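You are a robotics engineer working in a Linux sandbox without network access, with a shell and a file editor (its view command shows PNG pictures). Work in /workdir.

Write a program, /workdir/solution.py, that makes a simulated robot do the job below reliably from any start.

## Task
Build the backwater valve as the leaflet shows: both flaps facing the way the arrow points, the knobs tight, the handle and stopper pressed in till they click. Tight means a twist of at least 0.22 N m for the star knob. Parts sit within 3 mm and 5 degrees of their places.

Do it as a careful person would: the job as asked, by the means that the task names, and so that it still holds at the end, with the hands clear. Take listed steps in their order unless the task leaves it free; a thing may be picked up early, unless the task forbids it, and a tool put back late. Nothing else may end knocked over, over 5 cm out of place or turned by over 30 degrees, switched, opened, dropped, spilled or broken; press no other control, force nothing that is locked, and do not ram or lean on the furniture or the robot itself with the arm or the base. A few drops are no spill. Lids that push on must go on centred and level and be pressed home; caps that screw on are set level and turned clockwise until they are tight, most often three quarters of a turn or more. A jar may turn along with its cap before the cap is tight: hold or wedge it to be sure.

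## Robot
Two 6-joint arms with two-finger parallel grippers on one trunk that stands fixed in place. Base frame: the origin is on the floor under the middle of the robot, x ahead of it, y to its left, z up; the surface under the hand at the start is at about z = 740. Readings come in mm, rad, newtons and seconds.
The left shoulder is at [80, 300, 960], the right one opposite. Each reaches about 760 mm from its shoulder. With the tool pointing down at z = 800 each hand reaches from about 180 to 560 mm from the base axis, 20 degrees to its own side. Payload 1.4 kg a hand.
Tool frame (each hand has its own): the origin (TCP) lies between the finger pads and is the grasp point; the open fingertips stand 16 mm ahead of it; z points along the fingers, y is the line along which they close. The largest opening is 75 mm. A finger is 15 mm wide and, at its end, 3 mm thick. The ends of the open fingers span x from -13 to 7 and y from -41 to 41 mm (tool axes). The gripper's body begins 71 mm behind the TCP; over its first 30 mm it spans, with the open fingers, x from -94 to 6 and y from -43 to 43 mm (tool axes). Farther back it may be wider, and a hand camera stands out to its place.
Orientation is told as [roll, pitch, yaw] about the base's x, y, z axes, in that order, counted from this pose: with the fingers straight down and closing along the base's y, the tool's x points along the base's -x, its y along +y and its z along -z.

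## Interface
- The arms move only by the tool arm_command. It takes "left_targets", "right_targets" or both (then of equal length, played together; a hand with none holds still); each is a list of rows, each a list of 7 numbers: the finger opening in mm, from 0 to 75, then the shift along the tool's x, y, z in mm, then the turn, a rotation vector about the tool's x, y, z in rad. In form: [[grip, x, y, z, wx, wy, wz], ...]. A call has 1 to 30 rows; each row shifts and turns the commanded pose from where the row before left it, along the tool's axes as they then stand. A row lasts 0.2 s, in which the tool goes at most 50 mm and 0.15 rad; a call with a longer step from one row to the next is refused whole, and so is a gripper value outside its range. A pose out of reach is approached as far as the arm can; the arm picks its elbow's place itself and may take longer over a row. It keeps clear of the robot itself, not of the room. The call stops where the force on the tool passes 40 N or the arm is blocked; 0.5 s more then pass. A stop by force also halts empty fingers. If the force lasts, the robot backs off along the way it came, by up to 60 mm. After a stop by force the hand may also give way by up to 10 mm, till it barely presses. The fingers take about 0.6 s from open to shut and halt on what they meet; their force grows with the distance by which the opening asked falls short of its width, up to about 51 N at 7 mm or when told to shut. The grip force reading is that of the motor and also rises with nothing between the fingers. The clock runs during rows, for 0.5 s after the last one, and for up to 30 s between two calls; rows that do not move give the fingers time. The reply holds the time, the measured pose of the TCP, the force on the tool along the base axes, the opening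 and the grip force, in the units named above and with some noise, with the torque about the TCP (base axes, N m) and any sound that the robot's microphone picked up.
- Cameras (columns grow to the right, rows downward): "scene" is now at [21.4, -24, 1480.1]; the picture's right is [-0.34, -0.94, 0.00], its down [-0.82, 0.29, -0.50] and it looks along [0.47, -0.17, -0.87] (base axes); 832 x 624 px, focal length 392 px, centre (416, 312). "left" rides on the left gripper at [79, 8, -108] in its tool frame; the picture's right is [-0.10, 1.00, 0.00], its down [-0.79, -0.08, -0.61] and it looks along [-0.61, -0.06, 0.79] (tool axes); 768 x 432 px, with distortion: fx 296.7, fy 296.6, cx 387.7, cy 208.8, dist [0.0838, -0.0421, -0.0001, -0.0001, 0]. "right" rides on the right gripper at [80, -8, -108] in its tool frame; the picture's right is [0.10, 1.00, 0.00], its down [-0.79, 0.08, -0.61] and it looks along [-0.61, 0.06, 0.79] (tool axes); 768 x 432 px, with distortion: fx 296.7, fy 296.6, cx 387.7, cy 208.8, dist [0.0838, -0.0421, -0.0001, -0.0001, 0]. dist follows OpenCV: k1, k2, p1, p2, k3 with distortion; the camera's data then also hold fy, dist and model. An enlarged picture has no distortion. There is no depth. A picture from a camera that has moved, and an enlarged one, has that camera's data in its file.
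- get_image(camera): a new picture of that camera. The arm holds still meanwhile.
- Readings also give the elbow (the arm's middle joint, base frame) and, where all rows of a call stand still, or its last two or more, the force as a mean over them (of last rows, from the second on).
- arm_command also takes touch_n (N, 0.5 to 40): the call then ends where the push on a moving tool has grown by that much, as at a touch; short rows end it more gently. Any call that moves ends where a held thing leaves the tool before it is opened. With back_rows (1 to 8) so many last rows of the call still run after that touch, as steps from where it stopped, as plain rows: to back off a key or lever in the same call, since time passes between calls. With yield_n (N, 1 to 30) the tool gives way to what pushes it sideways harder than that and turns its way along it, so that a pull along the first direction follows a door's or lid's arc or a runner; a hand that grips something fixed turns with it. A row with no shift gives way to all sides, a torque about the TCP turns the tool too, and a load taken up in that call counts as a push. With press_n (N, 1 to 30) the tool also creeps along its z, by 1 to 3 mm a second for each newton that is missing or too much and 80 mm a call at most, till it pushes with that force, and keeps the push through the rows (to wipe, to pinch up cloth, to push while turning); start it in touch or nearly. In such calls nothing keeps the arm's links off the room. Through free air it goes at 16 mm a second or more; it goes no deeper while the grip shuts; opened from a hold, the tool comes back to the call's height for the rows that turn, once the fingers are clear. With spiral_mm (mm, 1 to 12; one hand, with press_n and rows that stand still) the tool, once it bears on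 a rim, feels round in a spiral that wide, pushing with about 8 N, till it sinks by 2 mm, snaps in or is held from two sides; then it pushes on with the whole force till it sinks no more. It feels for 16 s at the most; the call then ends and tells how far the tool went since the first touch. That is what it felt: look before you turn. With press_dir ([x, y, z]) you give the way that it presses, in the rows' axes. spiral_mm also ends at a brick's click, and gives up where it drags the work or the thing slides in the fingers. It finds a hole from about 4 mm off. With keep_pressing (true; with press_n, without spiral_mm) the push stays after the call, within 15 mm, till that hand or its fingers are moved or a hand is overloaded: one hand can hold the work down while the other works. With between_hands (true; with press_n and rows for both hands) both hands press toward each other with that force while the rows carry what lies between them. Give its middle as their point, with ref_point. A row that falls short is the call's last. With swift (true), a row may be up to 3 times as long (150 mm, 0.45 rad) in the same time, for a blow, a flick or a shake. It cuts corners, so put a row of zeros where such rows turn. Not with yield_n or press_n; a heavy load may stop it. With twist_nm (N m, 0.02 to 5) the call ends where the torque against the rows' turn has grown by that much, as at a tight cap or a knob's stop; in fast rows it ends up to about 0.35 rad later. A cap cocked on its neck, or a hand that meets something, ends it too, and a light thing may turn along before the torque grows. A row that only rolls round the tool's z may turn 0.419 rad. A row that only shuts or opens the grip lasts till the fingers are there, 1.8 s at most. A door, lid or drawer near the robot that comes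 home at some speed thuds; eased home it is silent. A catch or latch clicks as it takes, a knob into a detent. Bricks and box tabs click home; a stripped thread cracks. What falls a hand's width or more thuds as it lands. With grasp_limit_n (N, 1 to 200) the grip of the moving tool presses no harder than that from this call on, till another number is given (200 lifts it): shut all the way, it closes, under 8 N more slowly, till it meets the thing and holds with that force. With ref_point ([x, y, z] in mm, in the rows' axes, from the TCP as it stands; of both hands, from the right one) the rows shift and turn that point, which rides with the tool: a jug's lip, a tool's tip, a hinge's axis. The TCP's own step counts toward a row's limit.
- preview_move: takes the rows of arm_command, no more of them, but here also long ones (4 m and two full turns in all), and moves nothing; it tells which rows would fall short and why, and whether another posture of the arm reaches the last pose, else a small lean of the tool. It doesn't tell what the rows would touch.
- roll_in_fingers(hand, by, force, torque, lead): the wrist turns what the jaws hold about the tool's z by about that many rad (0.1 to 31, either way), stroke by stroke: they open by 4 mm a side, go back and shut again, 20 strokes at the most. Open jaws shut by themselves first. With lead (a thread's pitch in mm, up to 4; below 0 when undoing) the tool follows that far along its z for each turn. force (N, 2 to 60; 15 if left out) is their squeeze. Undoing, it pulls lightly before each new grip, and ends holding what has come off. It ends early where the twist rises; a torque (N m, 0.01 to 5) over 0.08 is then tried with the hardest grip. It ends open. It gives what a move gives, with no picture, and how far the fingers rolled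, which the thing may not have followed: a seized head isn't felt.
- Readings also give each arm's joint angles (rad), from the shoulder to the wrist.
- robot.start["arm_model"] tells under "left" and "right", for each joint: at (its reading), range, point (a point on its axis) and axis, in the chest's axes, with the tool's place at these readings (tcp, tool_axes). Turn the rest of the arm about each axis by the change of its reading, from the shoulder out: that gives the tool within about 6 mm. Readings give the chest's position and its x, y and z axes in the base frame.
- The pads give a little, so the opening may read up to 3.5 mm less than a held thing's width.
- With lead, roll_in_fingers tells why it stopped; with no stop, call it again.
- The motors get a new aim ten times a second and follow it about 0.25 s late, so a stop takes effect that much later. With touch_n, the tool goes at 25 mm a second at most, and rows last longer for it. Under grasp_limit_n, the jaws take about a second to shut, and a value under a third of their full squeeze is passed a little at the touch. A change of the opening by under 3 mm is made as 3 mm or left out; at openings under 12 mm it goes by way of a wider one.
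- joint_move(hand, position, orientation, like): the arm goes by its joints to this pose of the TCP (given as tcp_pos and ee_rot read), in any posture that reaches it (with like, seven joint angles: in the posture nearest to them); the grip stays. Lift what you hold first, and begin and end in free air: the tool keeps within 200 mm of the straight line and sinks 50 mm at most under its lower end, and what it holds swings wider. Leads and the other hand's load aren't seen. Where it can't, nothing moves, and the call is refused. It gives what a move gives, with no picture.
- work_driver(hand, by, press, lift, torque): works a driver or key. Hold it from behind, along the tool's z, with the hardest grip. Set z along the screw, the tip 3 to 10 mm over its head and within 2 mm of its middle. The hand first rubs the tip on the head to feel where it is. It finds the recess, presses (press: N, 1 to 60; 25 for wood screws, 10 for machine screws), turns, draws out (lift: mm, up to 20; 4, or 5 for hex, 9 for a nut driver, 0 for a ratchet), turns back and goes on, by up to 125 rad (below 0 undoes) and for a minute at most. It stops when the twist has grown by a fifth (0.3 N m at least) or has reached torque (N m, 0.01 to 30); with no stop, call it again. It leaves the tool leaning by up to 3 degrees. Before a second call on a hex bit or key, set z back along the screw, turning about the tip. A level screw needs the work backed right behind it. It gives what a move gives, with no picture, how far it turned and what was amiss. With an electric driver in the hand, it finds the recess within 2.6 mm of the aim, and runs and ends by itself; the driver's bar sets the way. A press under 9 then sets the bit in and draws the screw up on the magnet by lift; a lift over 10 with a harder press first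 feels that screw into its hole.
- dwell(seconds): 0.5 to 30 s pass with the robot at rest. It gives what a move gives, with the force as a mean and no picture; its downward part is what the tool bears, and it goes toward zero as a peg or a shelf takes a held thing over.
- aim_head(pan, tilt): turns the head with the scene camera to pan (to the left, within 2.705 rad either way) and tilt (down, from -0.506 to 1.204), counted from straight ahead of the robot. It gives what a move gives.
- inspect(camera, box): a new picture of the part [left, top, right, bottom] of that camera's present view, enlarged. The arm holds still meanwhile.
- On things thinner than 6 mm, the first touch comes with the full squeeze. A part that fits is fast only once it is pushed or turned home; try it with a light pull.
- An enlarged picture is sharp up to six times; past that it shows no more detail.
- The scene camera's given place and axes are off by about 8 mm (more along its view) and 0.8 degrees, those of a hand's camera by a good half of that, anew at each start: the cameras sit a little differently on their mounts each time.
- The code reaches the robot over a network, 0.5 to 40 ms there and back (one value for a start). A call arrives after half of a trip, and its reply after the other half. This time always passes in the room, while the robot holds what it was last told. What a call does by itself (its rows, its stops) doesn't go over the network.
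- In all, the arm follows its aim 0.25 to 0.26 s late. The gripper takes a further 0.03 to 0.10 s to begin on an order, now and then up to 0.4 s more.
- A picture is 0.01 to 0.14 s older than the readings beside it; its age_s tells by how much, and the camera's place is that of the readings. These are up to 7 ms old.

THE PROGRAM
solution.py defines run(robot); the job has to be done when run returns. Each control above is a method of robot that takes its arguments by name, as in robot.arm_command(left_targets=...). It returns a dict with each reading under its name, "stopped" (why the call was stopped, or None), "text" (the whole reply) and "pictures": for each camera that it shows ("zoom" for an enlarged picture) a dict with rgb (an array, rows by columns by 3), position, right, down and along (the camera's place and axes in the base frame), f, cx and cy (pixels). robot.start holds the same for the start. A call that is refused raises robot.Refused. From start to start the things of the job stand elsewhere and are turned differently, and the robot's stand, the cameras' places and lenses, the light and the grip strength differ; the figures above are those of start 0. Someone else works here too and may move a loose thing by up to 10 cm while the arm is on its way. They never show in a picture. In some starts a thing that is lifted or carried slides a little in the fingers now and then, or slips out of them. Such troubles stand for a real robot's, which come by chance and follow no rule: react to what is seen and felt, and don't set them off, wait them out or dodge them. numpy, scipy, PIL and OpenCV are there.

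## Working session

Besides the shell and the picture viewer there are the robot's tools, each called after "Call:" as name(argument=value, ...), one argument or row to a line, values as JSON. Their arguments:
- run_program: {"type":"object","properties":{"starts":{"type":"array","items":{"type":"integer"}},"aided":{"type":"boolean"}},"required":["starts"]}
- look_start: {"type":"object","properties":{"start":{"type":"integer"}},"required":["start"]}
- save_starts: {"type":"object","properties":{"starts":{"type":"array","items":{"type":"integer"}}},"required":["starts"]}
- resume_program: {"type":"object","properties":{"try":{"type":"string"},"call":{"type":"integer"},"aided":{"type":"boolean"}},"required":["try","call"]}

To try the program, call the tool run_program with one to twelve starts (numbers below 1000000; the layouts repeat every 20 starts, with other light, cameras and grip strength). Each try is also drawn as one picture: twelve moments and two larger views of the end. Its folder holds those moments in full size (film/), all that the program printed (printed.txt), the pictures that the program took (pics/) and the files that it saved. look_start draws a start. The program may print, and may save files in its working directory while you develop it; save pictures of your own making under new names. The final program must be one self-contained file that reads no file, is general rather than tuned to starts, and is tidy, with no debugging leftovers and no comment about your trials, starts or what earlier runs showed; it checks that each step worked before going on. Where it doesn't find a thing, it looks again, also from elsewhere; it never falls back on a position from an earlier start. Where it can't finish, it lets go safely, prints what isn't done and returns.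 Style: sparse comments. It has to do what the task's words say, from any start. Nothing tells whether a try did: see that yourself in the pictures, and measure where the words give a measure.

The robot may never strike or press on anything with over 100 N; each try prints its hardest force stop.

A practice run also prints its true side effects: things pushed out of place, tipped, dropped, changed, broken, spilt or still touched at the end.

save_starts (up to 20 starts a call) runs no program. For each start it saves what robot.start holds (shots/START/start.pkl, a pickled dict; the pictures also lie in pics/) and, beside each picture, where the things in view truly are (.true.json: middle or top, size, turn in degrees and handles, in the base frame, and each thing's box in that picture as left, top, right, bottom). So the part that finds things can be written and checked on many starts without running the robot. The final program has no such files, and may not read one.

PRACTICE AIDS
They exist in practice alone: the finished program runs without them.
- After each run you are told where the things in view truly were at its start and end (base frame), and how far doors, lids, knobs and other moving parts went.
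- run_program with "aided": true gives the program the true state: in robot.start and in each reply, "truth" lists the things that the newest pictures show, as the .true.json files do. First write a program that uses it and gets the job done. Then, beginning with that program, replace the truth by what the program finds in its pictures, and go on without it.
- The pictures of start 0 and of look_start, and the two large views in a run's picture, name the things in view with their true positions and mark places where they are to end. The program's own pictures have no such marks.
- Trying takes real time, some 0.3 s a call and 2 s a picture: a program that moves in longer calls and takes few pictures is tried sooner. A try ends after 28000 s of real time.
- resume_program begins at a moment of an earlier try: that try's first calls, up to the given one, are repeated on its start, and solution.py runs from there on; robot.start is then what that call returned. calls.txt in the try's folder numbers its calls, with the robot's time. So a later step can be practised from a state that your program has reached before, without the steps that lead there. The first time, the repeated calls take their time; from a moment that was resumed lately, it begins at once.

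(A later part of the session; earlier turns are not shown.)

```bash
cd /workdir; cat src/act.py
```

```text
# ---------------------------------------------------------------- handling things

ARM_SLOP, GRASP_SLOP = stiffness((2, 2, 2, 0.006, 0.006, 0.006)), vec(2.5, 0.6, 2.5, 0.012, 0.06, 0.012)
ALONG_PADS = vec(1, 0, 1, 0, 1, 0)
HEAD_SURE = stiffness((0.3, 0.3, 0.3, 0.001, 0.001, 0.001))
RUB, DRAG = 2.5, 60.0  # N, mm
IN_HAND = (5, 5, 5, 0.02, 0.02, 0.02)


def in_series(*infos):
    """The information that is left when the errors of several measurements add up."""
    return np.linalg.inv(sum(np.linalg.inv(info + stiffness((100, 100, 100, 1, 1, 1))) for info in infos))


def sideways_doubt(info, points, centre):
    """How far (mm, one sigma) these points may be off sideways."""
    J = np.array([np.r_[axis, np.cross(p - centre, axis)] for p in points for axis in np.eye(3)[:2]])
    return math.sqrt(((J @ np.linalg.inv(info)) * J).sum(1).max())


def grasp_slop(arm, scale=1.0):
    spread, axis = np.linalg.inv(stiffness(GRASP_SLOP * (1 + (scale - 1) * ALONG_PADS), arm.place()[:3, :3])), arm.held.T[:3, 2]
    spread[3:, 3:] += kind_of(arm.held.shape).spin ** 2 * np.outer(axis, axis)
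    return np.linalg.inv(spread)


def between_pads(arm, grasp):
    """The nearest grasp that lies flat between the pads."""
    ideal = inv(arm.hold.T)
    return twisted(ideal, twist_between(ideal, grasp, TIPS) * ALONG_PADS, TIPS)


def upper_points(thing):
    """Points on the thing's upper side, the middle first."""
    points = apply(thing.T, thing.shape.cloud)
    for x, y, _ in np.r_[[points.mean(0)], spread_out(0.8 * points + 0.2 * points.mean(0), 8)]:
        column = np.array([(x, y, z) for z in np.arange(points[:, 2].max(), TABLE, -1)])
        yield from column[thing.shape.distance(apply(inv(thing.T), column)) < 0][:1]


def edge_on(thing, view):
    return thing.shape is GATE and abs(unit(thing.middle() - view.T[:3, 3]) @ thing.T[:3, 0]) < 0.25


class Hands(Bench):
    def __init__(self, robot):
        super().__init__(robot)
        self.valve, self.built = BODY, ["body"]

    def holder(self, thing):
        return next((arm for arm in self.arms if arm.held is thing), None)

    # ---- measuring

    def spot(self, arm, thing, loose):
        """Fits a thing that this hand does not hold in its view; returns its pose if it is there."""
        view = arm.look(thing.corners(), 14).without(thing.name)
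        fit = find_edges(thing.shape, thing.T, [view], loose)
        if fit.support > 0.4 and coloured(SORTS[thing.name], fit.T, view, 0.3):
            return fit.T

    def pinpoint(self, arm, thing):
        """Corrects the pose of a loose thing from close by; one that is gone is looked for round there."""
        T = self.spot(arm, thing, thing.play)
        if T is None:
            del self.things[thing.name]
            self.scan(arm)
            raise Trouble(f"the {thing.name} is not where it should be")
        thing.T = T

    def regard(self, arm, view=None):
        """Finds how the held thing sits in the fingers; returns how sure that is."""
        thing, tool = arm.held, arm.place()
        if edge_on(thing, arm.sight()):
            return grasp_slop(arm)
        view = (view or arm.look(thing.corners(), 15)).without(thing.name)
        fits = [find_edges(thing.shape, tool @ arm.taken, [view], grasp_slop(arm, scale), apply(tool, TIPS)) for scale in (1, 3)]
        slid = fits[1].support > max(fits[0].support + 0.08, 0.5) and fits[1].count > max(60, 0.9 * fits[0].count * (fits[0].support > 0.5))
        fit = fits[slid]
        seen, arm.askew = fit.support > 0.4 and fit.count > 30, fit.support < 0.4 and fit.count > 60
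        if arm.askew:
            raise Trouble(f"the {thing.name} does not sit right in the fingers")
        if seen:
            thing.T, arm.grasp = fit.T, inv(tool) @ fit.T
            arm.taken = between_pads(arm, arm.grasp) if slid else arm.taken
        return fit.info * seen + grasp_slop(arm)

    def set_by_valve(self, arm, view, centre):
        """Corrects an arm, and its view, by how the valve shows; returns how sure that is."""
        prior = ARM_SLOP if arm.sure is None else arm.sure
        fit = find_edges(self.valve, self.body.T, [view.without(*self.built)], prior, centre)
        if fit.support < 0.45:
            return prior
        change = self.body.T @ inv(fit.T)
        view.T, arm.local = change @ view.T, change @ arm.local
        return fit.info + ARM_SLOP

    def gauge(self, arm, lead, watcher):
        """Finds where the held thing truly is against the valve; lead is its points that matter."""
        thing, centre = arm.held, apply(arm.place(), TIPS)
        points = apply(thing.T, lead)
        focus = np.r_[thing.corners(), points - 20 * UP]
        view = arm.look(focus, 45)
        in_hand, at_valve = self.regard(arm, view), self.set_by_valve(arm, view, centre)
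        found = T = arm.place() @ arm.grasp
        info, unseen = in_series(in_hand, at_valve), edge_on(thing, arm.sight())
        for camera in filter(None, (watcher, self.head)):
            gain = in_series(camera.sight().without(thing.name).information(thing.shape, T, centre), HEAD_SURE)
            gain = gain * (not edge_on(thing, camera.sight()))
            if camera is watcher or sideways_doubt(info + gain, points, centre) < sideways_doubt(info, points, centre) - 0.06:
                view, sure = camera.look(focus, 50), HEAD_SURE
                if camera is watcher:
                    sure = watcher.sure = self.set_by_valve(watcher, view, centre)
                view = view.without(thing.name)
                fit = find_edges(thing.shape, found, [view], in_series(info, sure) / 2, centre, spacing=4)
                if camera is watcher and unseen:
                    slid = find_edges(thing.shape, found, [view], in_series(info, sure, grasp_slop(arm, 3)), centre, spacing=4)
                    fit = slid if slid.support > fit.support + 0.08 else fit
                    if fit.support < 0.42:
                        self.check_swing(arm, watcher)
                if fit.support > 0.4:
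                    found, info = fit.T, info + in_series(fit.info, sure)
        slid_by = np.linalg.solve(in_hand, in_series(in_hand, at_valve) @ twist_between(T, found, centre))
        arm.grasp = inv(arm.place()) @ twisted(T, slid_by, centre)
        arm.taken = between_pads(arm, arm.grasp)
        arm.grasp = arm.taken if unseen else arm.grasp
        thing.T, arm.local = found, found @ inv(arm.place() @ arm.grasp) @ arm.local

    def check_swing(self, arm, watcher):
        """Looks whether the held thing has swung round between the pads."""
        thing, tool, centre = arm.held, arm.place(), apply(arm.place(), TIPS)
        view = watcher.look(centre, 190).without(thing.name)
        starts = [turned(tool @ arm.grasp, rot(a * tool[:3, 1]), centre) for a in angles(-75, 75, 15)]
        fits = [find_edges(thing.shape, T, [view], in_series(grasp_slop(arm, 2), ARM_SLOP), centre, spacing=4) for T in starts]
        fit = max(fits, key=lambda fit: fit.support * (fit.count > 60))
        if fit.support > 0.5 and gap(fit.T, thing.T)[1] > 0.15:
            arm.grasp = arm.taken = between_pads(arm, inv(tool) @ fit.T)
            raise Trouble(f"the {thing.name} has swung in the fingers")

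    def post_watcher(self, arm, poses, lead):
        """Sends the free hand to where its camera best adds to this one's view of the held thing."""
        watcher, thing, centre = self.other(arm), arm.held, apply(arm.place(), TIPS)

        def information(view, known=0):
            return in_series(view.without(thing.name).information(thing.shape, thing.T, centre) * (not edge_on(thing, view)) + known,
                             view.without(*self.built).information(self.valve, self.body.T, centre) + ARM_SLOP)

        def doubt(q):
            return sideways_doubt(known + information(watcher.sight(watcher.place(q) @ watcher.mount)), thing.corners(), centre)

        known = information(arm.sight(), grasp_slop(arm))
        obstacles = self.obstacles(watcher) + [b for P in poses for b in arm.bodies(arm.joints_for(P @ inv(arm.grasp))[0], OPEN)]
        for q in sorted(self.near_views(watcher, apply(poses[1], lead).mean(0), 180, 0.1, obstacles, 45, 40), key=doubt)[:3]:
            with contextlib.suppress(Trouble):
                watcher.travel(q, 40)
                return watcher

    # ---- taking and laying

    def reach_to(self, arm, T, speed):
        start = arm.place()
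        stop = arm.glide(T, speed, touch_n=14)
        if gap(arm.place(), T)[0] > 3.5 if stop else arm.settle(T, 1.2) > 6:
            arm.aim = arm.read
            arm.glide(start)
            raise Trouble(f"the {arm.name} hand met something")

    def clasp(self, arm, thing, grip):
        arm.fingers(0)
        if not (arm.opening > 8 if grip.cost == ANYHOW else -4.5 < arm.opening - grip.width < 3):
            arm.fingers(grip.opening)
            raise Trouble(f"the {thing.name} was not gripped")
        arm.held, arm.hold, arm.askew, thing.view = thing, grip._replace(width=arm.opening + 0.5), False, None
        arm.grasp = arm.taken = between_pads(arm, inv(arm.place()) @ thing.T)

    def unhand(self, arm, spare=None):
        thing, arm.held = arm.held, None
        arm.fingers(arm.hold.width + (spare or kind_of(thing.shape).spare))

    def draw_back(self, arm):
        arm.aim = arm.read
        arm.glide(shifted(arm.place(), 50 * arm.way_out(arm.place(), self.obstacles())[0]))

    def grab(self, thing, arm, grip):
        """Closes the hand on a thing where it is; tells whether it was still near enough to the plan for that."""
        planned = thing.T
        thing.missed.append((arm, grip))
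        self.other(arm).retire()
        arm.fingers(grip.opening)
        way, _ = arm.way_out(planned @ grip.T, self.obstacles(), grip.opening)
        arm.travel(shifted(planned @ grip.T, BACK_OFF * way))
        for by in (25, 0):
            self.pinpoint(arm, thing)
            T = thing.T
            moved = gap(planned @ grip.T, T @ grip.T)[0] > 12
            if moved or arm.joints_for(T @ grip.T)[1] < 0:
                thing.missed *= not moved
                return False
            grazing = apply(T @ grip.T, arm.shape().cloud)[:, 2].min() < TABLE + 2.5
            self.reach_to(arm, shifted(T @ grip.T, by * way - 2.5 * grazing * UP), 60 if by else 25)
        self.clasp(arm, thing, grip)
        thing.missed.clear()
        return True

    def take(self, thing, arm, grip):
        if self.grab(thing, arm, grip):
            thing.home = thing.T if thing.home is None else thing.home
            way, _ = arm.way_out(arm.place(), self.obstacles())
            T = shifted(arm.place(), lift_off(arm, thing, arm.place(), way, self.obstacles())[0])
            for _ in range(8):
                if arm.glide(T, 50):
                    raise Trouble(f"the {thing.name} does not come free")
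                if thing.play is ON_BENCH or self.resting_gap(apply(thing.T, thing.shape.cloud)) > 12 or arm.room_at(shifted(T, 20 * UP), []) < 0:
                    break
                T = shifted(T, 20 * UP)
            arm.settle(T, 4, tries=2)
            self.regard(arm)

    def lay(self, arm, P):
        thing = arm.held
        arm.travel(shifted(P, kind_of(thing.shape).lift * UP) @ inv(arm.grasp))
        self.regard(arm)
        arm.glide(shifted(P, 8 * UP) @ inv(arm.grasp), 40, touch_n=14)
        arm.glide(shifted(P, -3 * UP) @ inv(arm.grasp), 12, touch_n=6)
        self.unhand(arm)
        thing.T, thing.play = P, ON_BENCH
        self.draw_back(arm)
        self.pinpoint(arm, thing)

    def free_spots(self, arm):
        """Tool poses that have the held thing a little over the bare bench, each with how awkward a place that is."""
        (bench, half), obstacles, load = self.top, self.obstacles(arm), apply(arm.grasp, arm.held.shape.cloud)
        for u in self.rng.uniform(-1, 1, (8000, 4)):
            T = pose(apply(bench, (*(u[:2] * half), 0)), tool_axes(math.pi * u[2], 0.5 + 0.5 * u[3]))
            T = shifted(T, (TABLE + 30 - apply(T, load)[:, 2].min()) * UP)
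            points = apply(T, load) - 25 * UP
            if self.margin(points).min() > 70 and arm.joints_for(T)[1] > 0.1 and arm.room_at(T, obstacles, None, load) > 12:
                room = min(shape.clearance(apply(inv(P), points)) for shape, P in obstacles)
                yield self.hazard(points).mean() + abs(math.dist(points.mean(0)[:2], arm.kin.base[:2]) - 380) / 100 - room / 30, T

    def set_down(self, arm):
        """Lets go of the held thing on a free spot of the bench, where it has to be found anew."""
        name, (_, T) = arm.held.name, min(self.free_spots(arm), key=lambda spot: spot[0], default=(0, None))
        if T is None:
            raise Trouble(f"no room to set the {name} down")
        arm.travel(T)
        arm.glide(shifted(T, -34 * UP), 15, touch_n=6)
        self.unhand(arm, 25)
        del self.things[name]
        self.draw_back(arm)

    def pressing_pose(self, thing, tops, ways):
        """An arm and a pose for pressing with shut fingers on one of the points and going one of the ways, and those two."""
        obstacles = self.obstacles(without=[thing])
        axes = [tool_axes(yaw, lean) for yaw, lean in itertools.product(angles(0, 345, 15), angles(-5, 55, 5))]
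        tips = [vec(math.copysign(4, -R[2, 0]), 0, 15.5) for R in axes]
        for way, top in itertools.product(ways, tops):
            options, poses = [], np.array([pose(top - R @ tip, R) for R, tip in zip(axes, tips)])
            for arm in self.arms:
                margins = np.array([arm.margins(shifted(poses, shift)) for shift in (0 * UP, 45 * UP, way)])
                for k in np.flatnonzero(margins.min(0) > 0.08):
                    wrist_load = np.linalg.norm(arm.kin.levers(arm.joints_for(poses[k])[0], tips[k])[3:, 2])
                    options.append((wrist_load / 60 + strain(margins[0, k]), arm, poses[k]))
            for _, arm, T in sorted(options, key=lambda option: option[0]):
                if all(arm.room_at(shifted(T, shift - 3 * UP), obstacles, 0) > 2 for shift in (0, way, way / 2, 48 * UP)):
                    return arm, T, top, way
        raise Trouble(f"no way found to press on the {thing.name}")

    def cost_to_take(self, thing, shift, obstacles):
        planner = Planner(self, Thing(thing.name, thing.shape, shifted(thing.T, shift)), [])
        planner.obstacles = obstacles
        return planner.first_hold()[0]

    def drag(self, thing):
        """Draws a thing a little way under the shut fingertips, towards where it can be taken."""
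        obstacles, points = self.obstacles(without=[thing]), apply(thing.T, thing.shape.cloud)

        def cost(way):
            rooms = np.array([[min(shape.clearance(apply(inv(T), P)), 0) for shape, T in obstacles] for P in (points, points + way)])
            clash = np.abs(np.diff(rooms, axis=0).clip(max=0)).sum()
            return min(self.cost_to_take(thing, way, obstacles), 12) + clash + 3 * self.hazard(points + way).mean()

        ways = sorted((DRAG * rz(a)[:, 0] for a in angles(0, 340, 20)), key=cost)[:7]
        arm, T, top, way = self.pressing_pose(thing, list(upper_points(thing)), ways)
        self.other(arm).retire()
        arm.fingers(0)
        arm.travel(shifted(T, 45 * UP))
        seen = self.spot(arm, thing, thing.play)
        T = T if seen is None else shifted(T, (seen @ inv(thing.T) @ np.r_[top, 1])[:3] - top)
        del self.things[thing.name]
        arm.glide(shifted(T, 8 * UP), 30, touch_n=10)
        pushes = [(0, k / 4) for k in range(4)] + [(share, 1) for share in np.linspace(0, 1, 16)]
        arm.send([arm.aim_for(shifted(T, share * way), part * (4 * unit(way) - 9 * UP), top + share * way) for share, part in pushes])
        arm.glide(arm.place(), 60)
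        arm.glide(shifted(arm.place(), 45 * UP), 60)

    def move_aside(self, thing):
        """Gets a thing, in whatever way it can, to where there is more room."""
        if not self.holder(thing):
            cost, arm, grip = Planner(self, thing, [], grips_anyhow(thing)).first_hold()
            if np.isfinite(cost):
                self.take(thing, arm, grip)
            else:
                self.drag(thing)
        if self.holder(thing):
            self.set_down(self.holder(thing))

    def hand_over(self, giver, P, taker, grip):
        thing = giver.held
        taker.retire()
        giver.travel(P @ inv(giver.grasp))
        self.regard(giver)
        taker.fingers(grip.opening)
        taker.travel(backed(thing.T @ grip.T, 60, 0))
        try:
            for by in (25, 0):
                T = self.spot(taker, thing, IN_HAND)
                if T is None:
                    raise Trouble(f"the {taker.name} hand's camera does not make out the {thing.name}")
                taker.local = thing.T @ inv(T) @ taker.local
                self.reach_to(taker, backed(thing.T @ grip.T, by, 0), 60 if by else 25)
            self.clasp(taker, thing, grip)
        except Trouble:
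            taker.glide(backed(taker.place(), 45, 0), 50)
            raise
        self.unhand(giver, 20)
        giver.glide(backed(giver.place(), 60, 0))
        giver.retire()
        self.regard(taker)

    def bring(self, thing, goals):
        """Gets the thing into a hold from which it can reach a goal; returns the arm and that goal's poses."""
        for _ in range(10):
            try:
                (what, *step), arm = Planner(self, thing, goals).solve()[0], self.holder(thing)
            except NoWay:
                self.move_aside(thing)
                raise
            if what == "put":
                return arm, step[0]
            if what == "take":
                self.take(thing, *step)
            elif what == "lay":
                self.lay(arm, *step)
            else:
                self.hand_over(arm, *step)
        raise Trouble(f"no good hold on the {thing.name}")

    # ---- putting in

    def line_up(self, arm, P, lead, watcher):
        for _ in range(3):
            arm.glide(P @ inv(arm.grasp), 40)
            arm.settle(P @ inv(arm.grasp), 1.0, apply(arm.grasp, lead), 3)
            before = apply(arm.held.T, lead)
            self.gauge(arm, lead, watcher)
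            if np.abs(apply(arm.held.T, lead) - before)[:, :2].max() < 0.7:
                break
        arm.settle(P @ inv(arm.grasp), 0.6, apply(arm.grasp, lead), 8)

    def work_in(self, arm, P, force):
        """Bears on the held thing where it has come to rest, and rubs it round in a spiral so that it can slip in."""
        P = shifted(P, (arm.held.T - P)[2, 3] * UP)
        ways = [rz(k * math.pi / 4)[:, 0] * share for k, share in enumerate(np.r_[0, np.linspace(0, 1, 17), [1] * 6, 0.5, 0])]
        aims = [arm.aim_for(shifted(P, way) @ inv(arm.grasp), force * (0.9 * way - UP), P[:3, 3]) for way in ways]
        arm.send(aims + aims[-1:])

    def lower(self, arm, end, short):
        """Takes the held thing down to the end in growing steps, working it past what it catches on."""
        step, stuck, worked = 6.0, 0, 0
        for _ in range(25):
            high = (arm.held.T - end)[2, 3]
            to = max(high - step, 0)
            arm.glide(shifted(end, to * UP) @ inv(arm.grasp), 20, touch_n=14)
            step, high = 1.6 * step, (arm.held.T - end)[2, 3]
            if high - to > 3.2 and high > short:
                if stuck == 3 or worked == 4:
                    break
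                self.work_in(arm, end, RUB * (1 + stuck))
                step, stuck, worked = 6.0, (stuck + 1) * (high - (arm.held.T - end)[2, 3] < 2.5 + stuck), worked + 1
            elif to == 0 or high - to > 3.2:
                return True
        return False

    def put(self, thing, goals, lead, short):
        """Lowers the thing from a goal's first pose by way of the second to within short of the third, and holds on."""
        arm, poses = self.bring(thing, goals)
        self.other(arm).retire()
        arm.travel(poses[0] @ inv(arm.grasp))
        watcher = self.post_watcher(arm, poses, lead)
        self.gauge(arm, lead, watcher)
        for _ in range(4):
            self.line_up(arm, poses[1], lead, watcher)
            if self.lower(arm, poses[2], short):
                self.gauge(arm, lead, watcher)
                off = apply(thing.T, lead) - apply(poses[2], lead)
                if np.linalg.norm(off[:, :2].mean(0)) < 5.5 and off[:, 2].max() < short + 2:
                    return arm, poses
            arm.glide(shifted(poses[1], 3 * UP) @ inv(arm.grasp), 30, touch_n=20)
        raise Trouble(f"the {thing.name} does not go in")

    def leave(self, arm):
        """Takes an open hand off the work, and both arms out of the way."""
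        self.draw_back(arm)
        self.other(arm).retire()
        arm.retire()

    def clear_off(self, arm):
        """After a mishap: frees the hand from whatever it is close to, leaving what sticks fast, and parks the arm."""
        arm.aim = arm.read
        if not arm.held and arm.grip == 0:
            arm.fingers(arm.opening + 14)
        for _ in range(5):
            load = apply(arm.grasp, arm.held.shape.cloud) if arm.held else None
            if arm.room(arm.q, self.obstacles(arm), None, load) > 20:
                break
            start = arm.place()
            arm.glide(shifted(start, 25 * UP) if arm.held else backed(start, 25, 0.5), 40)
            if arm.held and (arm.place() - start)[2, 3] < 12 and arm.force[2] < -8:
                arm.glide(start, 40)
                self.unhand(arm)
        if arm.held and arm.askew:
            self.set_down(arm)
        arm.retire()
```

```bash
cd /workdir; cat src/arm.py src/way.py
```

```text
# ---------------------------------------------------------------- arms and cameras

HANDS = ("left", "right")
STAND = Shape().box(-300, 158, -430, 430, 0, 925, False).box(-120, 90, -90, 90, 900, 1560, False)
SHELF = Shape().box(-60, 153, -403, 403, 890, 915, False)
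# Expected sizes of an arm's errors: joint offsets, sag, play, and where it stands from the work.
ERROR_SIZES = np.r_[[0.03] * 5, 0.06, 1e-6, 0.001, 0.002, 0.004, 0.006, 0.006, 1e-6, 0.004, 0.004, 0.004, 0.004, 0.015,
                    15, 15, 1.5, 0.003, 0.003, 0.015]
SHARPEST = 4.0  # pixels per mm worth having
SPRINGS = vec(250, 250, 250, 15, 15, 15) * 1000  # N mm per rad
BACK_OFF = 60.0
ON_BENCH, FALLEN = (8, 8, 2.5, 0.01, 0.01, 0.1), (8, 8, 4, 0.05, 0.05, 0.1)  # how far a thing may be off its known pose


class Trouble(Exception):
    """A step that did not work."""


class Thing:
    def __init__(self, name, shape, T, play=ON_BENCH):
        self.name, self.shape, self.T, self.play = name, shape, T, play
        self.view, self.home, self.missed = None, None, []

    def corners(self):
        return apply(self.T, np.concatenate(self.shape.corners))

    def middle(self):
        return apply(self.T, sum(self.shape.bounds) / 2)


class Camera:
    def __init__(self, cell, name):
        self.cell, self.name = cell, name
        self.wide = cell.robot.start["pictures"][name]

    def sight(self, T=None):
        """An empty view from where the camera is, or from T."""
        view = copy.copy(self.blank)
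        view.T, view.blocks = self.pose() if T is None else T, self.cell.blocks(self.name)
        return view

    def blank(self):
        return View(self.wide)

    def look(self, points=None, margin=0.0):
        """A new picture: the whole, or the part that holds the points and a margin (mm) round them."""
        box = None if points is None else self.box(np.atleast_2d(points), margin)
        if box is None:
            picture = self.cell.call("get_image", camera=self.name)["pictures"][self.name]
        else:
            picture = self.cell.call("inspect", camera=self.name, box=box)["pictures"]["zoom"]
        view = View(picture, self.pose())
        view.blocks = self.cell.blocks(self.name)
        return view

    def box(self, points, margin):
        view = self.sight()
        depth = apply(inv(view.T), points)[:, 2:]
        if depth.min() < 30:
            return None
        uv, pad = view.project(points), margin * view.f / depth
        low, high = np.clip((uv - pad).min(0), 0, view.size), np.clip((uv + pad).max(0), 0, view.size)
        share = max(((high - low) / view.size).max(), 1 / 6, view.f / depth.mean() / SHARPEST)
        if share > 0.85:
            return None
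        size = np.round(view.size * share)
        corner = np.round(np.clip((low + high - size) / 2, 0, view.size - size))
        return [int(v) for v in (*corner, *(corner + size))]


class Head(Camera):
    def __init__(self, cell):
        super().__init__(cell, "scene")
        self.given, self.fix = camera_pose(self.wide), np.eye(4)
        self.home = self.angles = tuple(cell.robot.start["head pan, tilt"])

    def pose(self):
        return self.given @ self.fix

    def turn(self, pan, tilt):
        if (pan, tilt) != self.angles:
            self.cell.call("aim_head", pan=float(pan), tilt=float(tilt))
            self.angles = (pan, tilt)
            self.given = camera_pose(self.cell.call("get_image", camera="scene")["pictures"]["scene"])


class Arm(Camera):
    """Poses are true ones, unless they are called read or aim: those are as the motors tell them."""

    def __init__(self, cell, hand):
        super().__init__(cell, hand)
        self.kin = Kinematics(cell.robot.start, hand)
        self.take(cell.robot.start)
        self.aim, self.grip = self.read, OPEN
        self.errors, self.sightings = np.zeros(len(ERROR_SIZES)), []
        self.mount = self.mount_prior = inv(self.read) @ camera_pose(self.wide)
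        self.mount_sizes = vec(4, 4, 4, 0.007, 0.007, 0.007)
        self.held, self.hold, self.grasp, self.taken, self.local = None, None, np.eye(4), np.eye(4), np.eye(4)
        self.sure, self.askew = None, False

    def folded(self, outward, forward=0.0):
        """A posture that keeps the hand high over all that may stand on the bench."""
        return vec(-outward * self.kin.sign, forward - 0.3, 1.7 - forward, 1.2, 0, 0)

    def take(self, reply):
        h = self.name
        if h + "_tcp_pos" in reply:
            self.read = pose(reply[h + "_tcp_pos"], Rotation.from_euler("xyz", reply[h + "_ee_rot"]).as_matrix() @ DOWN_POSE)
            self.q = self.kin.solve(self.read)[0]
            self.opening = float(reply[h + "_opening"])
            self.force, self.torque = vec(*reply[h + "_contact_force"]), vec(*reply[h + "_ft_torque"])

    # ---- what the joints' errors do

    def bend(self, q, e):
        load = self.kin.load(q)
        return e[:6] + e[6:12] * load + e[12:18] * np.tanh(load / 0.1)

    def footing(self, e):
        """Where the arm stands, with the correction that holds near its present posture."""
        return self.local @ twisted(np.eye(4), e[18:24], self.kin.base)

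    def place(self, q=None, errors=None):
        q, e = self.q if q is None else q, self.errors if errors is None else errors
        return self.footing(e) @ self.kin.forward(q + self.bend(q, e))

    def pose(self):
        return self.place() @ self.mount

    def joints_for(self, T):
        """The motors' angles for a tool pose, and their margin from the limits."""
        true, margin = self.kin.solve(inv(self.footing(self.errors)) @ T)
        if margin < -0.4:
            return true, margin
        q = true - self.bend(true - self.errors[:6], self.errors)
        return q, min(self.kin.margin(q), margin + 0.05 if true[2] > FORE_BEND else margin)

    def margins(self, T):
        """The same margin, roughly, for many poses."""
        q, margin = self.kin.solve(inv(self.footing(self.errors)) @ T)
        motors = self.kin.margin(q - self.bend(vec(0, 0.7, 1.1, 0.6, 0, 0), self.errors))
        return np.where(q[..., 2] > FORE_BEND, np.minimum(motors, margin + 0.05), margin)

    def aim_for(self, T, force=None, at=None):
        """With a force: the aim at which the springy joints push so at a point, while the tool is held at T."""
        q = self.joints_for(T)[0]
        if force is not None:
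            q = q + self.kin.levers(q, apply(inv(T), at)) @ force / SPRINGS
        return self.kin.forward(np.clip(q, self.kin.low + 0.005, self.kin.high - 0.005))

    def learn(self, T, fit):
        """Takes in how a thing known to be at T was seen from here; the fit turns about the tool."""
        slop = np.diag(vec(0.7, 0.7, 0.7, 0.002, 0.002, 0.002) ** 2)
        weight = np.linalg.cholesky(np.linalg.inv(2 * fit.spread() + slop)).T
        self.sightings.append((self.q, T @ inv(fit.T) @ self.pose(), weight))
        sizes = np.r_[ERROR_SIZES, self.mount_sizes]

        def misfit(x):
            out, mount = [x / sizes], twisted(self.mount_prior, x[-6:], TIPS)
            for q, camera, weight in self.sightings:
                tool = self.place(q, x)
                r = weight @ twist_between(camera, tool @ mount, tool[:3, 3])
                out.append(r / (1 + r @ r / 25) ** 0.25)
            return np.concatenate(out)

        x, steps = np.r_[self.errors, twist_between(self.mount_prior, self.mount, TIPS)], np.diag(sizes / 100)
        for _ in range(3):
            r = misfit(x)
            x = x - steps @ np.linalg.lstsq(np.array([misfit(x + d) - r for d in steps]).T, r, rcond=None)[0]
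        self.errors, self.mount = x[:-6], twisted(self.mount_prior, x[-6:], TIPS)

    # ---- room

    def shape(self, opening=None, camera=True):
        opening = self.opening if opening is None else opening
        return hand_shape(self.name if camera else None, 2 * round(opening / 2))

    def links(self, q):
        """The shoulder, the elbow, the forearm's two ends, the wrist, and the motor that stands out there."""
        q = q + self.errors[:6]
        shoulder, elbow, pitch, wrist = self.kin.chain(q)[0] + self.errors[18:21]
        inward = [(rz(q[0]) @ ry(q[1:k].sum()))[:, 0] for k in (3, 4)]
        return np.array([shoulder, elbow, elbow - 60 * inward[0], pitch, wrist, wrist - 58 * inward[1]])

    def bodies(self, q=None, opening=None):
        q = self.q if q is None else q
        return [(self.shape(opening), self.place(q)), (link_shape(self.links(q)), np.eye(4))]

    def blocks(self, q):
        hand, links = self.bodies(q)
        return {self.name: (*hand, 2.5 if self.sightings else 12.0), self.name + " arm": (*links, 5.0)}

    def room(self, q, obstacles, opening=None, load=None):
        """How far the arm, its hand and a load (points in tool axes) stay from the obstacles and the table."""
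        hand, balls = self.shape(opening).cloud, link_balls(self.links(q))
        points = np.r_[apply(self.place(q), hand if load is None else np.r_[hand, load]), balls[:, :3]]
        radius = np.r_[np.zeros(len(points) - len(balls)), balls[:, 3]]
        return min([(points[:, 2] - radius).min() - TABLE] +
                   [shape.clearance(apply(inv(T), points), radius) for shape, T in obstacles])

    def room_at(self, T, obstacles, opening=None, load=None):
        q, margin = self.joints_for(T)
        return self.room(q, obstacles, opening, load) if margin > -0.015 else -100.0

    def way_out(self, T, obstacles, opening=None):
        """The direction in which the open hand is best drawn back from this pose, and the room it has there."""
        ways = [unit(up * UP - T[:3, 2]) for up in (1, 0, 9)]
        ways += [unit(way + 0.45 * rz(a)[:, 0]) for way in ways[::2] for a in np.arange(8) * math.pi / 4]
        best = (ways[0], -math.inf)
        for way in ways:
            room = math.inf
            for by, more in ((BACK_OFF, -4), (30, 0), (12, 1), (21, 0), (5, 2), (42, 0)):
                room = min(room, self.room_at(shifted(T, by * way), obstacles, opening) + more) if room > best[1] else room
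            best = max(best, (way, room), key=lambda option: option[1])
            if best[1] > 4.5:
                break
        return best

    # ---- moving

    def send(self, aims, **options):
        """Returns why the move was cut short, if it was."""
        aims = list(aims)
        while aims:
            rows, last = [], self.aim
            while aims and len(rows) < 30:
                d, a = gap(last, aims[0])
                n = int(max(d / 48, a / 0.147)) + 1
                before, last = last, aims.pop(0) if n == 1 else blend(last, aims[0], 1 / n)
                step = inv(before) @ last
                rows.append([float(v) for v in (self.grip, *step[:3, 3], *rotvec(step))])
            reply = self.cell.call("arm_command", **{self.name + "_targets": rows}, **options)
            self.aim = self.read if reply["stopped"] or "out of reach" in reply["text"] else last
            if reply["stopped"]:
                return reply["stopped"]

    def travel(self, goal, want=25.0):
        """To a tool pose or to joint angles, round what is in the way."""
        self.local, self.sure = np.eye(4), None
        if goal.ndim == 2:
            goal, margin = self.joints_for(goal)
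            if margin < -0.03:
                raise Trouble(f"out of the {self.name} arm's reach")
        legs = self.held and Route(self, goal, want / 3, 0.05).low_and_level()
        legs = legs or Route(self, goal, want, 0.2).around() or Route(self, goal, want / 2, 0.05).around()
        if not legs:
            raise Trouble(f"no clear way for the {self.name} arm")
        self.aim, aims = self.read, [aim for leg in legs for aim in self.paced(np.array(leg))]
        stop = self.send(aims + aims[-1:])
        if stop:
            raise Trouble(f"the {self.name} arm was stopped on its way: {stop}")

    def paced(self, leg):
        """A row's aim after another along the postures: slower with a load, at both ends and near the full stretch."""
        stride, swing = (22, 0.07) if self.held else (38, 0.115)
        fine = np.concatenate([np.linspace(a, b, int(length(a, b) / 8) + 1, endpoint=False) for a, b in zip(leg, leg[1:])] + [leg[-1:]])
        poses = self.kin.forwards(fine)[1]
        rows = [max(d / stride, turn / swing, 1e-6) for d, turn in map(gap, poses, poses[1:])] / np.clip(fine[1:, 2] + 0.1, 0.5, 1)
        clock = np.r_[0, np.cumsum(rows)]
        k = np.arange(math.ceil(clock[-1]) + 5)
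        speed = np.cumsum(np.minimum(np.minimum(k + 1, k[::-1] + 1) / 6, 1))
        at = np.transpose([np.interp(clock[-1] * speed / speed[-1], clock, joint) for joint in fine.T])
        return list(self.kin.forwards(at)[1])

    def glide(self, T, speed=80.0, **options):
        """In a straight line, at this speed (mm/s)."""
        start, goal = self.aim, self.aim_for(T)
        (d, a), way = gap(start, goal), goal[:3, 3] - start[:3, 3]
        n = math.ceil(max(d / (0.2 * speed), a / min(0.12, 0.0012 * speed), 0.5))
        stop = self.send([blend(start, goal, k / n) for k in range(1, n + 1)] + [goal], **options)
        if stop and "on the row's line" in stop:
            self.aim = blend(start, goal, np.clip((self.read - start)[:3, 3] @ way / (d * d + 1e-6), 0, 1))
        return stop

    def settle(self, T, within, points=(TIPS, (0, 0, -30)), tries=4, most=25.0):
        """Takes out what the soft joints leave of a move, as it shows at these points (tool axes); returns what is left."""
        goal = self.aim_for(T)
        for k in range(tries + 1):
            off = np.linalg.norm((apply(self.read, points) - apply(goal, points)) * (1, 1, 0.5), axis=1).max()
            if off < within or off > most or k == tries or np.linalg.norm(self.force) > 12:
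                self.aim = blend(goal, self.read, 0.5)
                return off
            self.aim = blend(goal, self.read, 0.7 if k else 1.0)
            if self.send([goal, goal]):
                return math.inf

    def fingers(self, opening):
        self.grip = float(np.clip(opening, 0, OPEN))
        self.send([self.aim] * 2)

    def retire(self):
        rest = self.folded(0 if self.held else 1.2)
        if np.abs(self.q - rest).max() > 0.1:
            self.travel(rest)


class Cell:
    """The robot and what is known of the things round it."""

    def __init__(self, robot):
        self.robot, self.things, self.heard, self.rng = robot, {}, "", np.random.default_rng(0)
        self.arms = [Arm(self, hand) for hand in HANDS]
        self.head = Head(self)

    def call(self, tool, **arguments):
        try:
            reply = getattr(self.robot, tool)(**arguments)
        except self.robot.Refused as why:
            raise Trouble(f"the robot refused a call: {why}")
        self.heard += " ".join(line for line in reply["text"].splitlines() if "heard" in line)
        for arm in self.arms:
            arm.take(reply)
        for arm in self.arms:
            if arm.held and not -4.5 < arm.opening - arm.hold.width < 6:
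                lost, arm.held = self.things.pop(arm.held.name), None
                raise Trouble(f"the {lost.name} slipped out of the fingers")
            if arm.held:
                arm.held.T = arm.place() @ arm.grasp
        return reply

    def other(self, arm):
        return self.arms[arm is self.arms[0]]

    def obstacles(self, arm=None, without=()):
        """With an arm: what it has to keep clear of now. Without: what stands on the bench."""
        skip = [*without, *([arm.held] if arm else [a.held for a in self.arms])]
        found = [(STAND, np.eye(4))] + [(t.shape, t.T) for t in self.things.values() if t not in skip]
        return found + (self.other(arm).bodies() if arm else [])

    def blocks(self, camera):
        found = {"shelf": (SHELF, np.eye(4), 5.0), **{t.name: (t.shape, t.T, 0.5) for t in self.things.values()}}
        for arm in self.arms:
            found.update({arm.name: (arm.shape(camera=False), arm.place(), 1.5)} if arm.name == camera else arm.blocks(arm.q))
        return found


# ---------------------------------------------------------------- ways through the room

LEVERS = vec(600, 600, 450, 300, 230, 170)  # mm of way per rad of each joint
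CARRY_ROOM = 29.0
EASY = vec(0.1, 0.1, 0.45, 0.12, 0.35, 0.12)  # how far a detour stays from the joints' ends


def length(a, b):
    return np.linalg.norm((b - a) * LEVERS, axis=-1)


def spread_out(points, count):
    """So many of the points, as far from each other as can be."""
    chosen, far = [], np.linalg.norm(points - points.mean(0), axis=1)
    for _ in range(count):
        chosen.append(points[far.argmax()])
        far = np.minimum(far, np.linalg.norm(points - chosen[-1], axis=1))
    return np.array(chosen)


def carried(T, points):
    """Points in the axes of each of many poses."""
    return points @ np.swapaxes(T[..., :3, :3], -1, -2) + T[..., None, :3, 3]


class Field:
    """Rough distances from the bench and what stands on it, for many points at once."""

    CORNER, CELL, LAST = vec(-250, -950, TABLE), 10.0, np.array([129, 189, 49])

    def __init__(self, obstacles):
        empty = np.ones(self.LAST + 1, bool)
        empty[..., 0] = False
        for shape, T in obstacles:
            empty[self.cells(apply(T, shape.cloud))] = False
        self.distances = self.CELL * ndimage.distance_transform_edt(empty)

    def cells(self, P):
        return tuple(np.moveaxis(np.clip((P - self.CORNER) / self.CELL + 0.5, 0, self.LAST).astype(int), -1, 0))

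    def __call__(self, P):
        return self.distances[self.cells(P)]


class Route:
    """Finds a way to the goal whose room grows by slope from both ends to want; a way is a list of legs, each a list of postures."""

    def __init__(self, arm, goal, want, slope):
        self.arm, self.start, self.goal, self.want, self.slope = arm, arm.q, goal, want, slope
        self.obstacles, self.rng = arm.cell.obstacles(arm), arm.cell.rng
        self.load = apply(arm.grasp, arm.held.shape.cloud) if arm.held else None
        self.ends = [(q, self.room(q) - 1.5) for q in (self.start, goal)]
        self.low = np.minimum.reduce([arm.kin.low + EASY, self.start, goal])
        self.high = np.maximum.reduce([arm.kin.high - EASY, self.start, goal])

    def room(self, q):
        return self.arm.room(q, self.obstacles, None, self.load)

    def advance(self, a, b):
        """How far, as a share, the way from a to b is free."""
        done, good, total = 0.0, 0.0, length(a, b) + 1e-6
        while good < 1:
            q = a + (b - a) * min(1.0, done / total)
            spare = self.room(q) - min(self.want, *(room + self.slope * length(q, end) for end, room in self.ends))
            if spare < 0:
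                break
            good, done = min(1.0, done / total), done + spare + 10
        return good

    def shortened(self, path):
        for _ in range(25):
            if len(path) > 2:
                i, j = sorted(self.rng.choice(len(path) - 1, 2, replace=False))
                a, b = (path[k] + (path[k + 1] - path[k]) * self.rng.choice([s, self.rng.random()]) for k, s in ((i, 0), (j, 1)))
                new = path[:i + 1] + [a, b] + path[j + 1:]
                new = [q for q, after in zip(new, new[1:]) if length(q, after) > 1e-6] + [self.goal]
                if sum(map(length, new, new[1:])) + 60 * len(new) < sum(map(length, path, path[1:])) + 60 * len(path) and self.advance(a, b) == 1:
                    path = new
        return list(zip(path, path[1:]))

    def around(self):
        """Straight if that is free, else by two trees that grow towards each other."""
        if self.advance(self.start, self.goal) == 1:
            return [(self.start, self.goal)]
        trees = ([[self.start]], [[self.goal]])
        for k in range(800):
            tree, other = trees[k % 2], trees[1 - k % 2]
            branch = tree[int(self.rng.random() ** 0.7 * len(tree))]
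            step = (self.rng.normal(size=6) + vec(0, -0.6, 0, 0, 0, 0)) * self.rng.uniform(0.08, 0.4)
            step = np.clip(branch[-1] + step, self.low, self.high) - branch[-1]
            share = self.advance(branch[-1], branch[-1] + step)
            if share > 0.3:
                tree.append(branch + [branch[-1] + step * share])
                meet = min(other, key=lambda b: length(b[-1], tree[-1][-1]))
                if self.advance(tree[-1][-1], meet[-1]) == 1:
                    path = tree[-1] + meet[::-1]
                    return self.shortened(path[::-1] if k % 2 else path)

    def eased(self, q):
        """The posture, or one a little higher if that has more room."""
        higher = (self.arm.joints_for(shifted(self.arm.place(q), by * UP)) for by in (8, 16, 24, 32))
        return max([q] + [above for above, margin in higher if margin > 0.01], key=lambda q: min(self.room(q), CARRY_ROOM - 10))

    def low_and_level(self):
        """One smooth leg that keeps the load low, level and over the free bench, where a fall does the least harm."""
        arm, field, s = self.arm, Field(self.obstacles), np.linspace(0, 1, 32)
        first, last = self.eased(self.start), self.eased(self.goal)
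        line, waves = first + np.outer(s, last - first), np.sin(math.pi * np.outer(s, range(1, 5))) / range(1, 5)
        points = np.r_[[self.load.mean(0)], spread_out(self.load, 30), spread_out(arm.shape().cloud, 44)]

        def cost(q, slope):
            wrist, T = arm.kin.forwards(q + arm.errors[:6])
            P, steps = carried(arm.footing(arm.errors) @ T, points), length(q[:, :-1], q[:, 1:])
            room, up = np.minimum(field(P).min(-1), field(wrist) - 45), T[..., 2, :3]
            need = np.minimum(*(room[:, [k]] + slope * length(q, q[:, [k]]) for k in (0, -1)))
            tilt = np.minimum(*(np.linalg.norm(up - up[:, [k]], axis=-1) for k in (0, -1)))
            rate = 0.3 + arm.cell.hazard(P[:, :, 0]) + 4 * tilt ** 2
            return ((rate[:, 1:] + rate[:, :-1]) / 2 * steps + steps ** 2 / 60).sum(1) + \
                (np.maximum(np.minimum(need, CARRY_ROOM) - room, 0) ** 2).sum(1)

        def postures(x):
            return np.clip(line + waves @ (x.reshape(-1, 4, 6) / LEVERS), np.minimum(self.low, line), np.maximum(self.high, line))

        for size, slope in ((90.0, 0.25), (140.0, 0.45), (200.0, 0.7)):
            middle, spread = np.zeros(24), size ** 2 * np.eye(24)
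            for _ in range(45):
                steps = self.rng.normal(size=(130, 24)) @ np.linalg.cholesky(spread).T
                best = steps[np.argsort(cost(postures(middle + steps), slope))[:16]]
                middle, spread = middle + best.mean(0), 0.8 * spread + 0.2 * best.T @ best / len(best)
            leg = postures(middle)[0]
            if all(self.advance(a, b) == 1 for a, b in zip(leg, leg[1:])):
                return [[self.start, *leg, self.goal]]
```

```bash
cd /workdir; cat src/parts.py | sed -n 1,149p; cat src/hand.py | head -60
```

```text
# ---------------------------------------------------------------- the parts

TABLE, FLANGE = 740.0, 890.0
STUDS = [(-97.0, 77.0), (97.0, 77.0), (-97.0, -77.0), (97.0, -77.0)]
STUD_TOP, FLOOR, SLOTS = 20.0, -132.0, (-45.0, 25.0)
TEST, LOCK, BOSS_TOP, BAR = -64.0, 58.0, 20.0, -3.0
FIFTH, LOBE_AT, LOBE = 2 * math.pi / 5, 14.15, 5.5
ALONG_X = pose(R=ry(math.pi / 2))


def frame_boxes(shape, inner, outer, z0, z1):
    (a, b), (c, d) = inner, outer
    for box in ((-c, c, b, d), (-c, c, -d, -b), (-c, -a, -d, d), (a, c, -d, d)):
        shape.box(*box, z0, z1, False)
    return shape


def flow_marks():
    """What tells the body's ends apart: the arrow on each side and the slots."""
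    s = Shape()
    arrow = ((-40, -92), (-40, -105), (12, -105), (12, -115), (43, -98.5), (12, -82), (12, -92))
    for side in (-1, 1):
        s.path([(x, side * 68.2, z) for x, z in arrow], closed=True)
        for slot, x in itertools.product(SLOTS, (-8.2, -3.3, 3.3, 8.2)):
            s.path([(slot + x, side * 55, FLOOR), (slot + x, side * 55, -20)])
    return frame_boxes(frame_boxes(s, (80, 63), (112, 92), -7.5, 0), (80, 63), (85, 68), -140, -1)


def body_shape():
    """Origin in the middle of the flange's top, x along the flow."""
    s = frame_boxes(frame_boxes(Shape(), (80, 63), (112, 92), -7.5, 0), (80, 63), (85, 68), -140, -1)
    rim = rectangle(-111.85, 111.85, -91.85, 91.85)
    s.loop(rim, 0).loop(rim, -7.4).loop(rectangle(-80, 80, -63, 63), 0)
    s.box(-149, 149, -79, 79, -150, -140, False).loop(rectangle(-149, 149, -79, 79), -149.5)
    for x, y in STUDS:
        s.drum(x, y, 3.9, 0, 18.5, rings=()).ring(x, y, 3, 19.6)
    for x, y in rectangle(-85.2, 85.2, -68, 68):
        s.path([(x, y, -140), (x, y, -8)])
    return s.drum(76, 0, 55, 85, 165, ALONG_X, (1,)).drum(76, 0, 64, -165, -85, ALONG_X, (), False)


def lid_shape():
    s = Shape().box(-111.8, 111.8, -91.8, 91.8, 0.3, 8).box(BAR - 6.6, BAR + 6.6, -43.8, 43.8, 8, 35)
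    for x, y in STUDS:
        s.ring(x, y, 4.75, 8)
    s.drum(TEST, 0, 17.7, 8, BOSS_TOP - 0.4).ring(TEST, 0, 12.1, BOSS_TOP - 0.4)
    return s.drum(LOCK, 0, 11.6, 8, BOSS_TOP - 0.4).ring(LOCK, 0, 5.7, BOSS_TOP - 0.4)


def lid_marks():
    """What tells the lid's ends apart."""
    s = lid_shape()
    s.lines = [(a, b) for a, b in s.lines if a[2] > 19 and b[2] > 19 and a[2] < 21]
    return s


def gasket_shape():
    s = frame_boxes(Shape(), (82, 64), (110, 90), 0, 3)
    for z in (0, 3):
        s.loop(rectangle(-110, 110, -90, 90), z).loop(rectangle(-82, 82, -64, 64), z)
    for x, y in STUDS:
        s.ring(x, y, 4.55, 3)
    return s


def gate_shape():
    """Origin in the middle of the lower edge, x to the flap's side."""
    plate = [(0, -59.2), (0, 59.2), (-3, 62.2), (-116.7, 62.2), (-116.7, -62.2), (-3, -62.2)]
    s = Shape().loop(plate, -3, ALONG_X).loop(plate, 3, ALONG_X).solid(plate, -3, 3, ALONG_X).ring(-56, 0, 44, -3, ALONG_X)
    s.box(-6.3, 6.3, -21.7, 21.7, 111.4, 130.3).box(3, 11.5, -15.8, 15.8, 99.6, 108.9, False)
    s.loop(rectangle(-108.9, -99.6, -15.8, 15.8), 11.5, ALONG_X)
    return s.drum(-58, 0, 48.5, 3, 6.6, ALONG_X, (1,), False).drum(-58, 0, 19.8, 6.6, 9.6, ALONG_X, (1,), False)


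def gate_marks():
    """What tells a gate's faces apart."""
    s = gate_shape()
    s.lines = [(a, b) for a, b in s.lines if max(abs(a[1]), abs(b[1])) < 55 and max(a[2], b[2]) < 110]
    return s


def knob_shape():
    """A lobe lies along x."""
    a = np.arange(60) * math.pi / 30
    star = (16.8 + 2.45 * np.cos(5 * a))[:, None] * np.c_[np.cos(a), np.sin(a)]
    s = Shape().loop(star * 1.005, 25.1).loop(star * 0.99, 12.35).drum(0, 0, 8.85, 0, 12.35, rings=(0,))
    for k in range(5):
        s.solid(np.r_[[(0, 0)], star[np.arange(-6, 7, 2) + 12 * k] * 0.98], 12.5, 24.9)
        s.drum(LOBE_AT, 0, LOBE, 13.4, 24.1, pose(R=rz(k * FIFTH)), ())
    return s


def handle_shape():
    """Origin at the end of the shaft, the bar along x."""
    s = Shape().drum(0, 0, 4, 0, 1.5, rings=(), sides=False).drum(0, 0, 5.5, 1.5, 31, rings=(0,)).drum(0, 0, 11, 31, 39, rings=(0,))
    return s.rounded((-27.6, -8, 39), (27.6, 8, 57.6), 3.6)


def stopper_shape():
    s = Shape().drum(0, 0, 11.9, 0, 11.5, rings=(0,)).drum(0, 0, 17.5, 11.5, 14.1)
    return s.drum(0, 0, 12.9, 14.1, 30.5, rings=(1,)).ring(0, 0, 11.4, 32)


def rack_shape():
    s = Shape().box(-60, 60, -70, 70, 0, 10)
    for x, dx, y in itertools.product((-35, 35), (-9, 9), (-61.5, 61.5)):
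        s.box(x + dx - 5, x + dx + 5, y - 8.5, y + 8.5, 10, 45, False)
    return s


def leaflet_shape():
    board = [(-210, -96, 0), (210, -96, 0), (210, 38, 265), (-210, 38, 265)]
    return Shape().path(board, closed=True).hull(board + [(-210, 97, 0), (210, 97, 0)])


BODY, LID, GASKET, GATE, KNOB = body_shape(), lid_shape(), gasket_shape(), gate_shape(), knob_shape()
HANDLE, STOPPER, RACK, LEAFLET = handle_shape(), stopper_shape(), rack_shape(), leaflet_shape()
BLOCK = Shape().box(-35, 35, -35, 35, 0, 34).ring(0, 0, 7, 34)
REST = Shape().box(-65, -55, -88, 88, 0, 16, False).box(55, 65, -88, 88, 0, 16, False).box(-55, 55, -10, 10, 0, 16, False)

# A rest is a way of lying on the bench, with the turn after which it looks the same; marks tell like ends apart.
Sort = collections.namedtuple("Sort", "shape colour area support rests marks", defaults=[None])


def rest(shape, period, R=np.eye(3), level=TABLE):
    middle, lowest = R @ sum(shape.bounds) / 2, (np.concatenate(shape.corners) @ R[2]).min()
    return pose((-middle[0], -middle[1], level - lowest), R), rad(period)


def tipped(shape, *tilts):
    return [rest(shape, 360, ry(-rad(tilt))) for tilt in tilts]


GATE_SORT = Sort(GATE, "other", 14000, 0.5, [rest(GATE, 360, ry(rad(2)), TABLE + 10)] + tipped(GATE, 88, -93), gate_marks())
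KNOB_SORT = Sort(KNOB, "dark", 1100, 0.58, [rest(KNOB, 72), rest(KNOB, 72, rx(math.pi))] + tipped(KNOB, 56, 90))
BODY_SORT = Sort(BODY, "orange", 60000, 0.55, [(pose((0, 0, FLANGE)), 2 * math.pi)], flow_marks())
GATES, KNOBS = ["steel gate", "black gate"], [f"knob {k + 1}" for k in range(4)]
SORTS = {
    "leaflet": Sort(LEAFLET, "white", 90000, 0.45, [rest(LEAFLET, 140)]),
    "lid": Sort(LID, "orange", 36000, 0.55, [rest(LID, 360), rest(LID, 360, rx(math.pi))], lid_marks()),
    "gasket": Sort(GASKET, "dark", 17000, 0.55, [rest(GASKET, 180, level=TABLE + 16), rest(GASKET, 180)]),
    **dict.fromkeys(GATES, GATE_SORT),
    **dict.fromkeys(KNOBS, KNOB_SORT),
    "handle": Sort(HANDLE, "red", 1200, 0.52, [rest(HANDLE, 360, rx(rad(98))), rest(HANDLE, 180), rest(HANDLE, 180, rx(math.pi))]),
    "stopper": Sort(STOPPER, "yellow", 1000, 0.55, [rest(STOPPER, 0), rest(STOPPER, 0, rx(math.pi))] + tipped(STOPPER, 63, 106)),
    "block": Sort(BLOCK, "other", 500, 0.62, [rest(BLOCK, 90)]),
}


# ---------------------------------------------------------------- the hands

FINGER_LEVELS = [(16, -5, 2.8), (13, -9, 3.2), (-17, -30, 6.3), (-34, -41, 13.2), (-46, -50, 19), (-52, -60, 25), (-62, -92, 27)]
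OPEN = 75.0
TIPS = vec(0, 0, 12)
CAMERA_SIDE = {"left": 8.0, "right": -8.0}


@functools.lru_cache(None)
def hand_shape(hand, opening):
    """In tool axes; with no hand named, without the camera."""
    s = Shape()
    for side in (-1, 1):
        for levels in (FINGER_LEVELS[:3], FINGER_LEVELS[2:5], FINGER_LEVELS[4:]):
            s.hull([(x, side * (opening / 2 + y), z) for z, back, thick in levels for x in (back, 6.5) for y in (0, thick)])
    wide = max(opening / 2 + 27, 45)
    s.box(-94, 10, -wide, wide, -80, -60, False).box(-95, 12, -44.5, 44.5, -101, -80, False)
    s.solid(circle(-44, 0, 32, 12), -205, -100)
    underside = np.zeros((0, 3))
    if hand:
        y = CAMERA_SIDE[hand]
        camera = pose((89, y, -120), ry(-0.657))
        underside = apply(camera, list(itertools.product([13], (-9, -3, 3, 9), (-9, -3, 3, 9))))
        s.hull([(x, y + d, z + e) for x, z in ((-15, -135), (88, -121)) for d in (-7, 7) for e in (-7, 7)])
        s.hull(list(itertools.product((-13, 13), repeat=3)), camera)
    z = np.arange(16.0, -18, -3)
    back, thick = (np.interp(-z, [-level[0] for level in FINGER_LEVELS], [level[k] for level in FINGER_LEVELS]) for k in (1, 2))
    rim = np.r_[np.c_[back, thick, z], np.c_[0 * z + 6.5, thick, z], [(x, 2.8, 16) for x in (-2, 1, 4)]]
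    s.cloud = np.concatenate([s.cloud, underside] + [(rim * (1, k, 1) + (0, opening / 2, 0)) * (1, side, 1) for k in (0, 1) for side in (-1, 1)])
    return s


def finger_outline():
    """The open fingers' edges as the hand's own camera sees them."""
    s, half = Shape(), OPEN / 2
    for side in (-1, 1):
        inner = [(4.2, 15.5), (-7.5, 14), (-12.8, 8), (-19.5, 0), (-25.2, -10), (-31.8, -20), (-40.6, -34)]
        outer = [(3.9, 3.1, 15), (5.4, 3.3, 8), (5.9, 4.4, 0), (5.9, 6.1, -10), (7.9, 6.2, -17), (7.9, 10, -26), (7.9, 14.9, -38)]
        s.path([(x, side * half, z) for x, z in inner]).path([(x, side * (half + y), z) for x, y, z in outer])
        for _ in range(8):
            s.path([(4.2, side * (half + 0.6), 16), (4.2, side * (half + 2), 16)])
    s.corners.append(np.reshape(s.lines, (-1, 3)))
    return s


def link_balls(joints):
    """Balls (centre, radius) that cover the elbow, the forearm, the wrist and its motor."""
    _, elbow, forearm, pitch, wrist, motor = joints
    return np.c_[np.r_[np.linspace(forearm, pitch, 8), [elbow, (pitch + wrist) / 2, wrist, motor]], [42] * 7 + [44, 52, 36, 33, 41]]


def link_shape(joints):
    s = Shape()
    for a, b, r in zip(joints, joints[1:], (58, 55, 48, 45, 44)):
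        s.hull([p + r * unit(vec(*d)) for p in (a, b) for d in itertools.product((-1, 0, 1), repeat=3) if sum(map(abs, d)) in (1, 3)])
    return s
```

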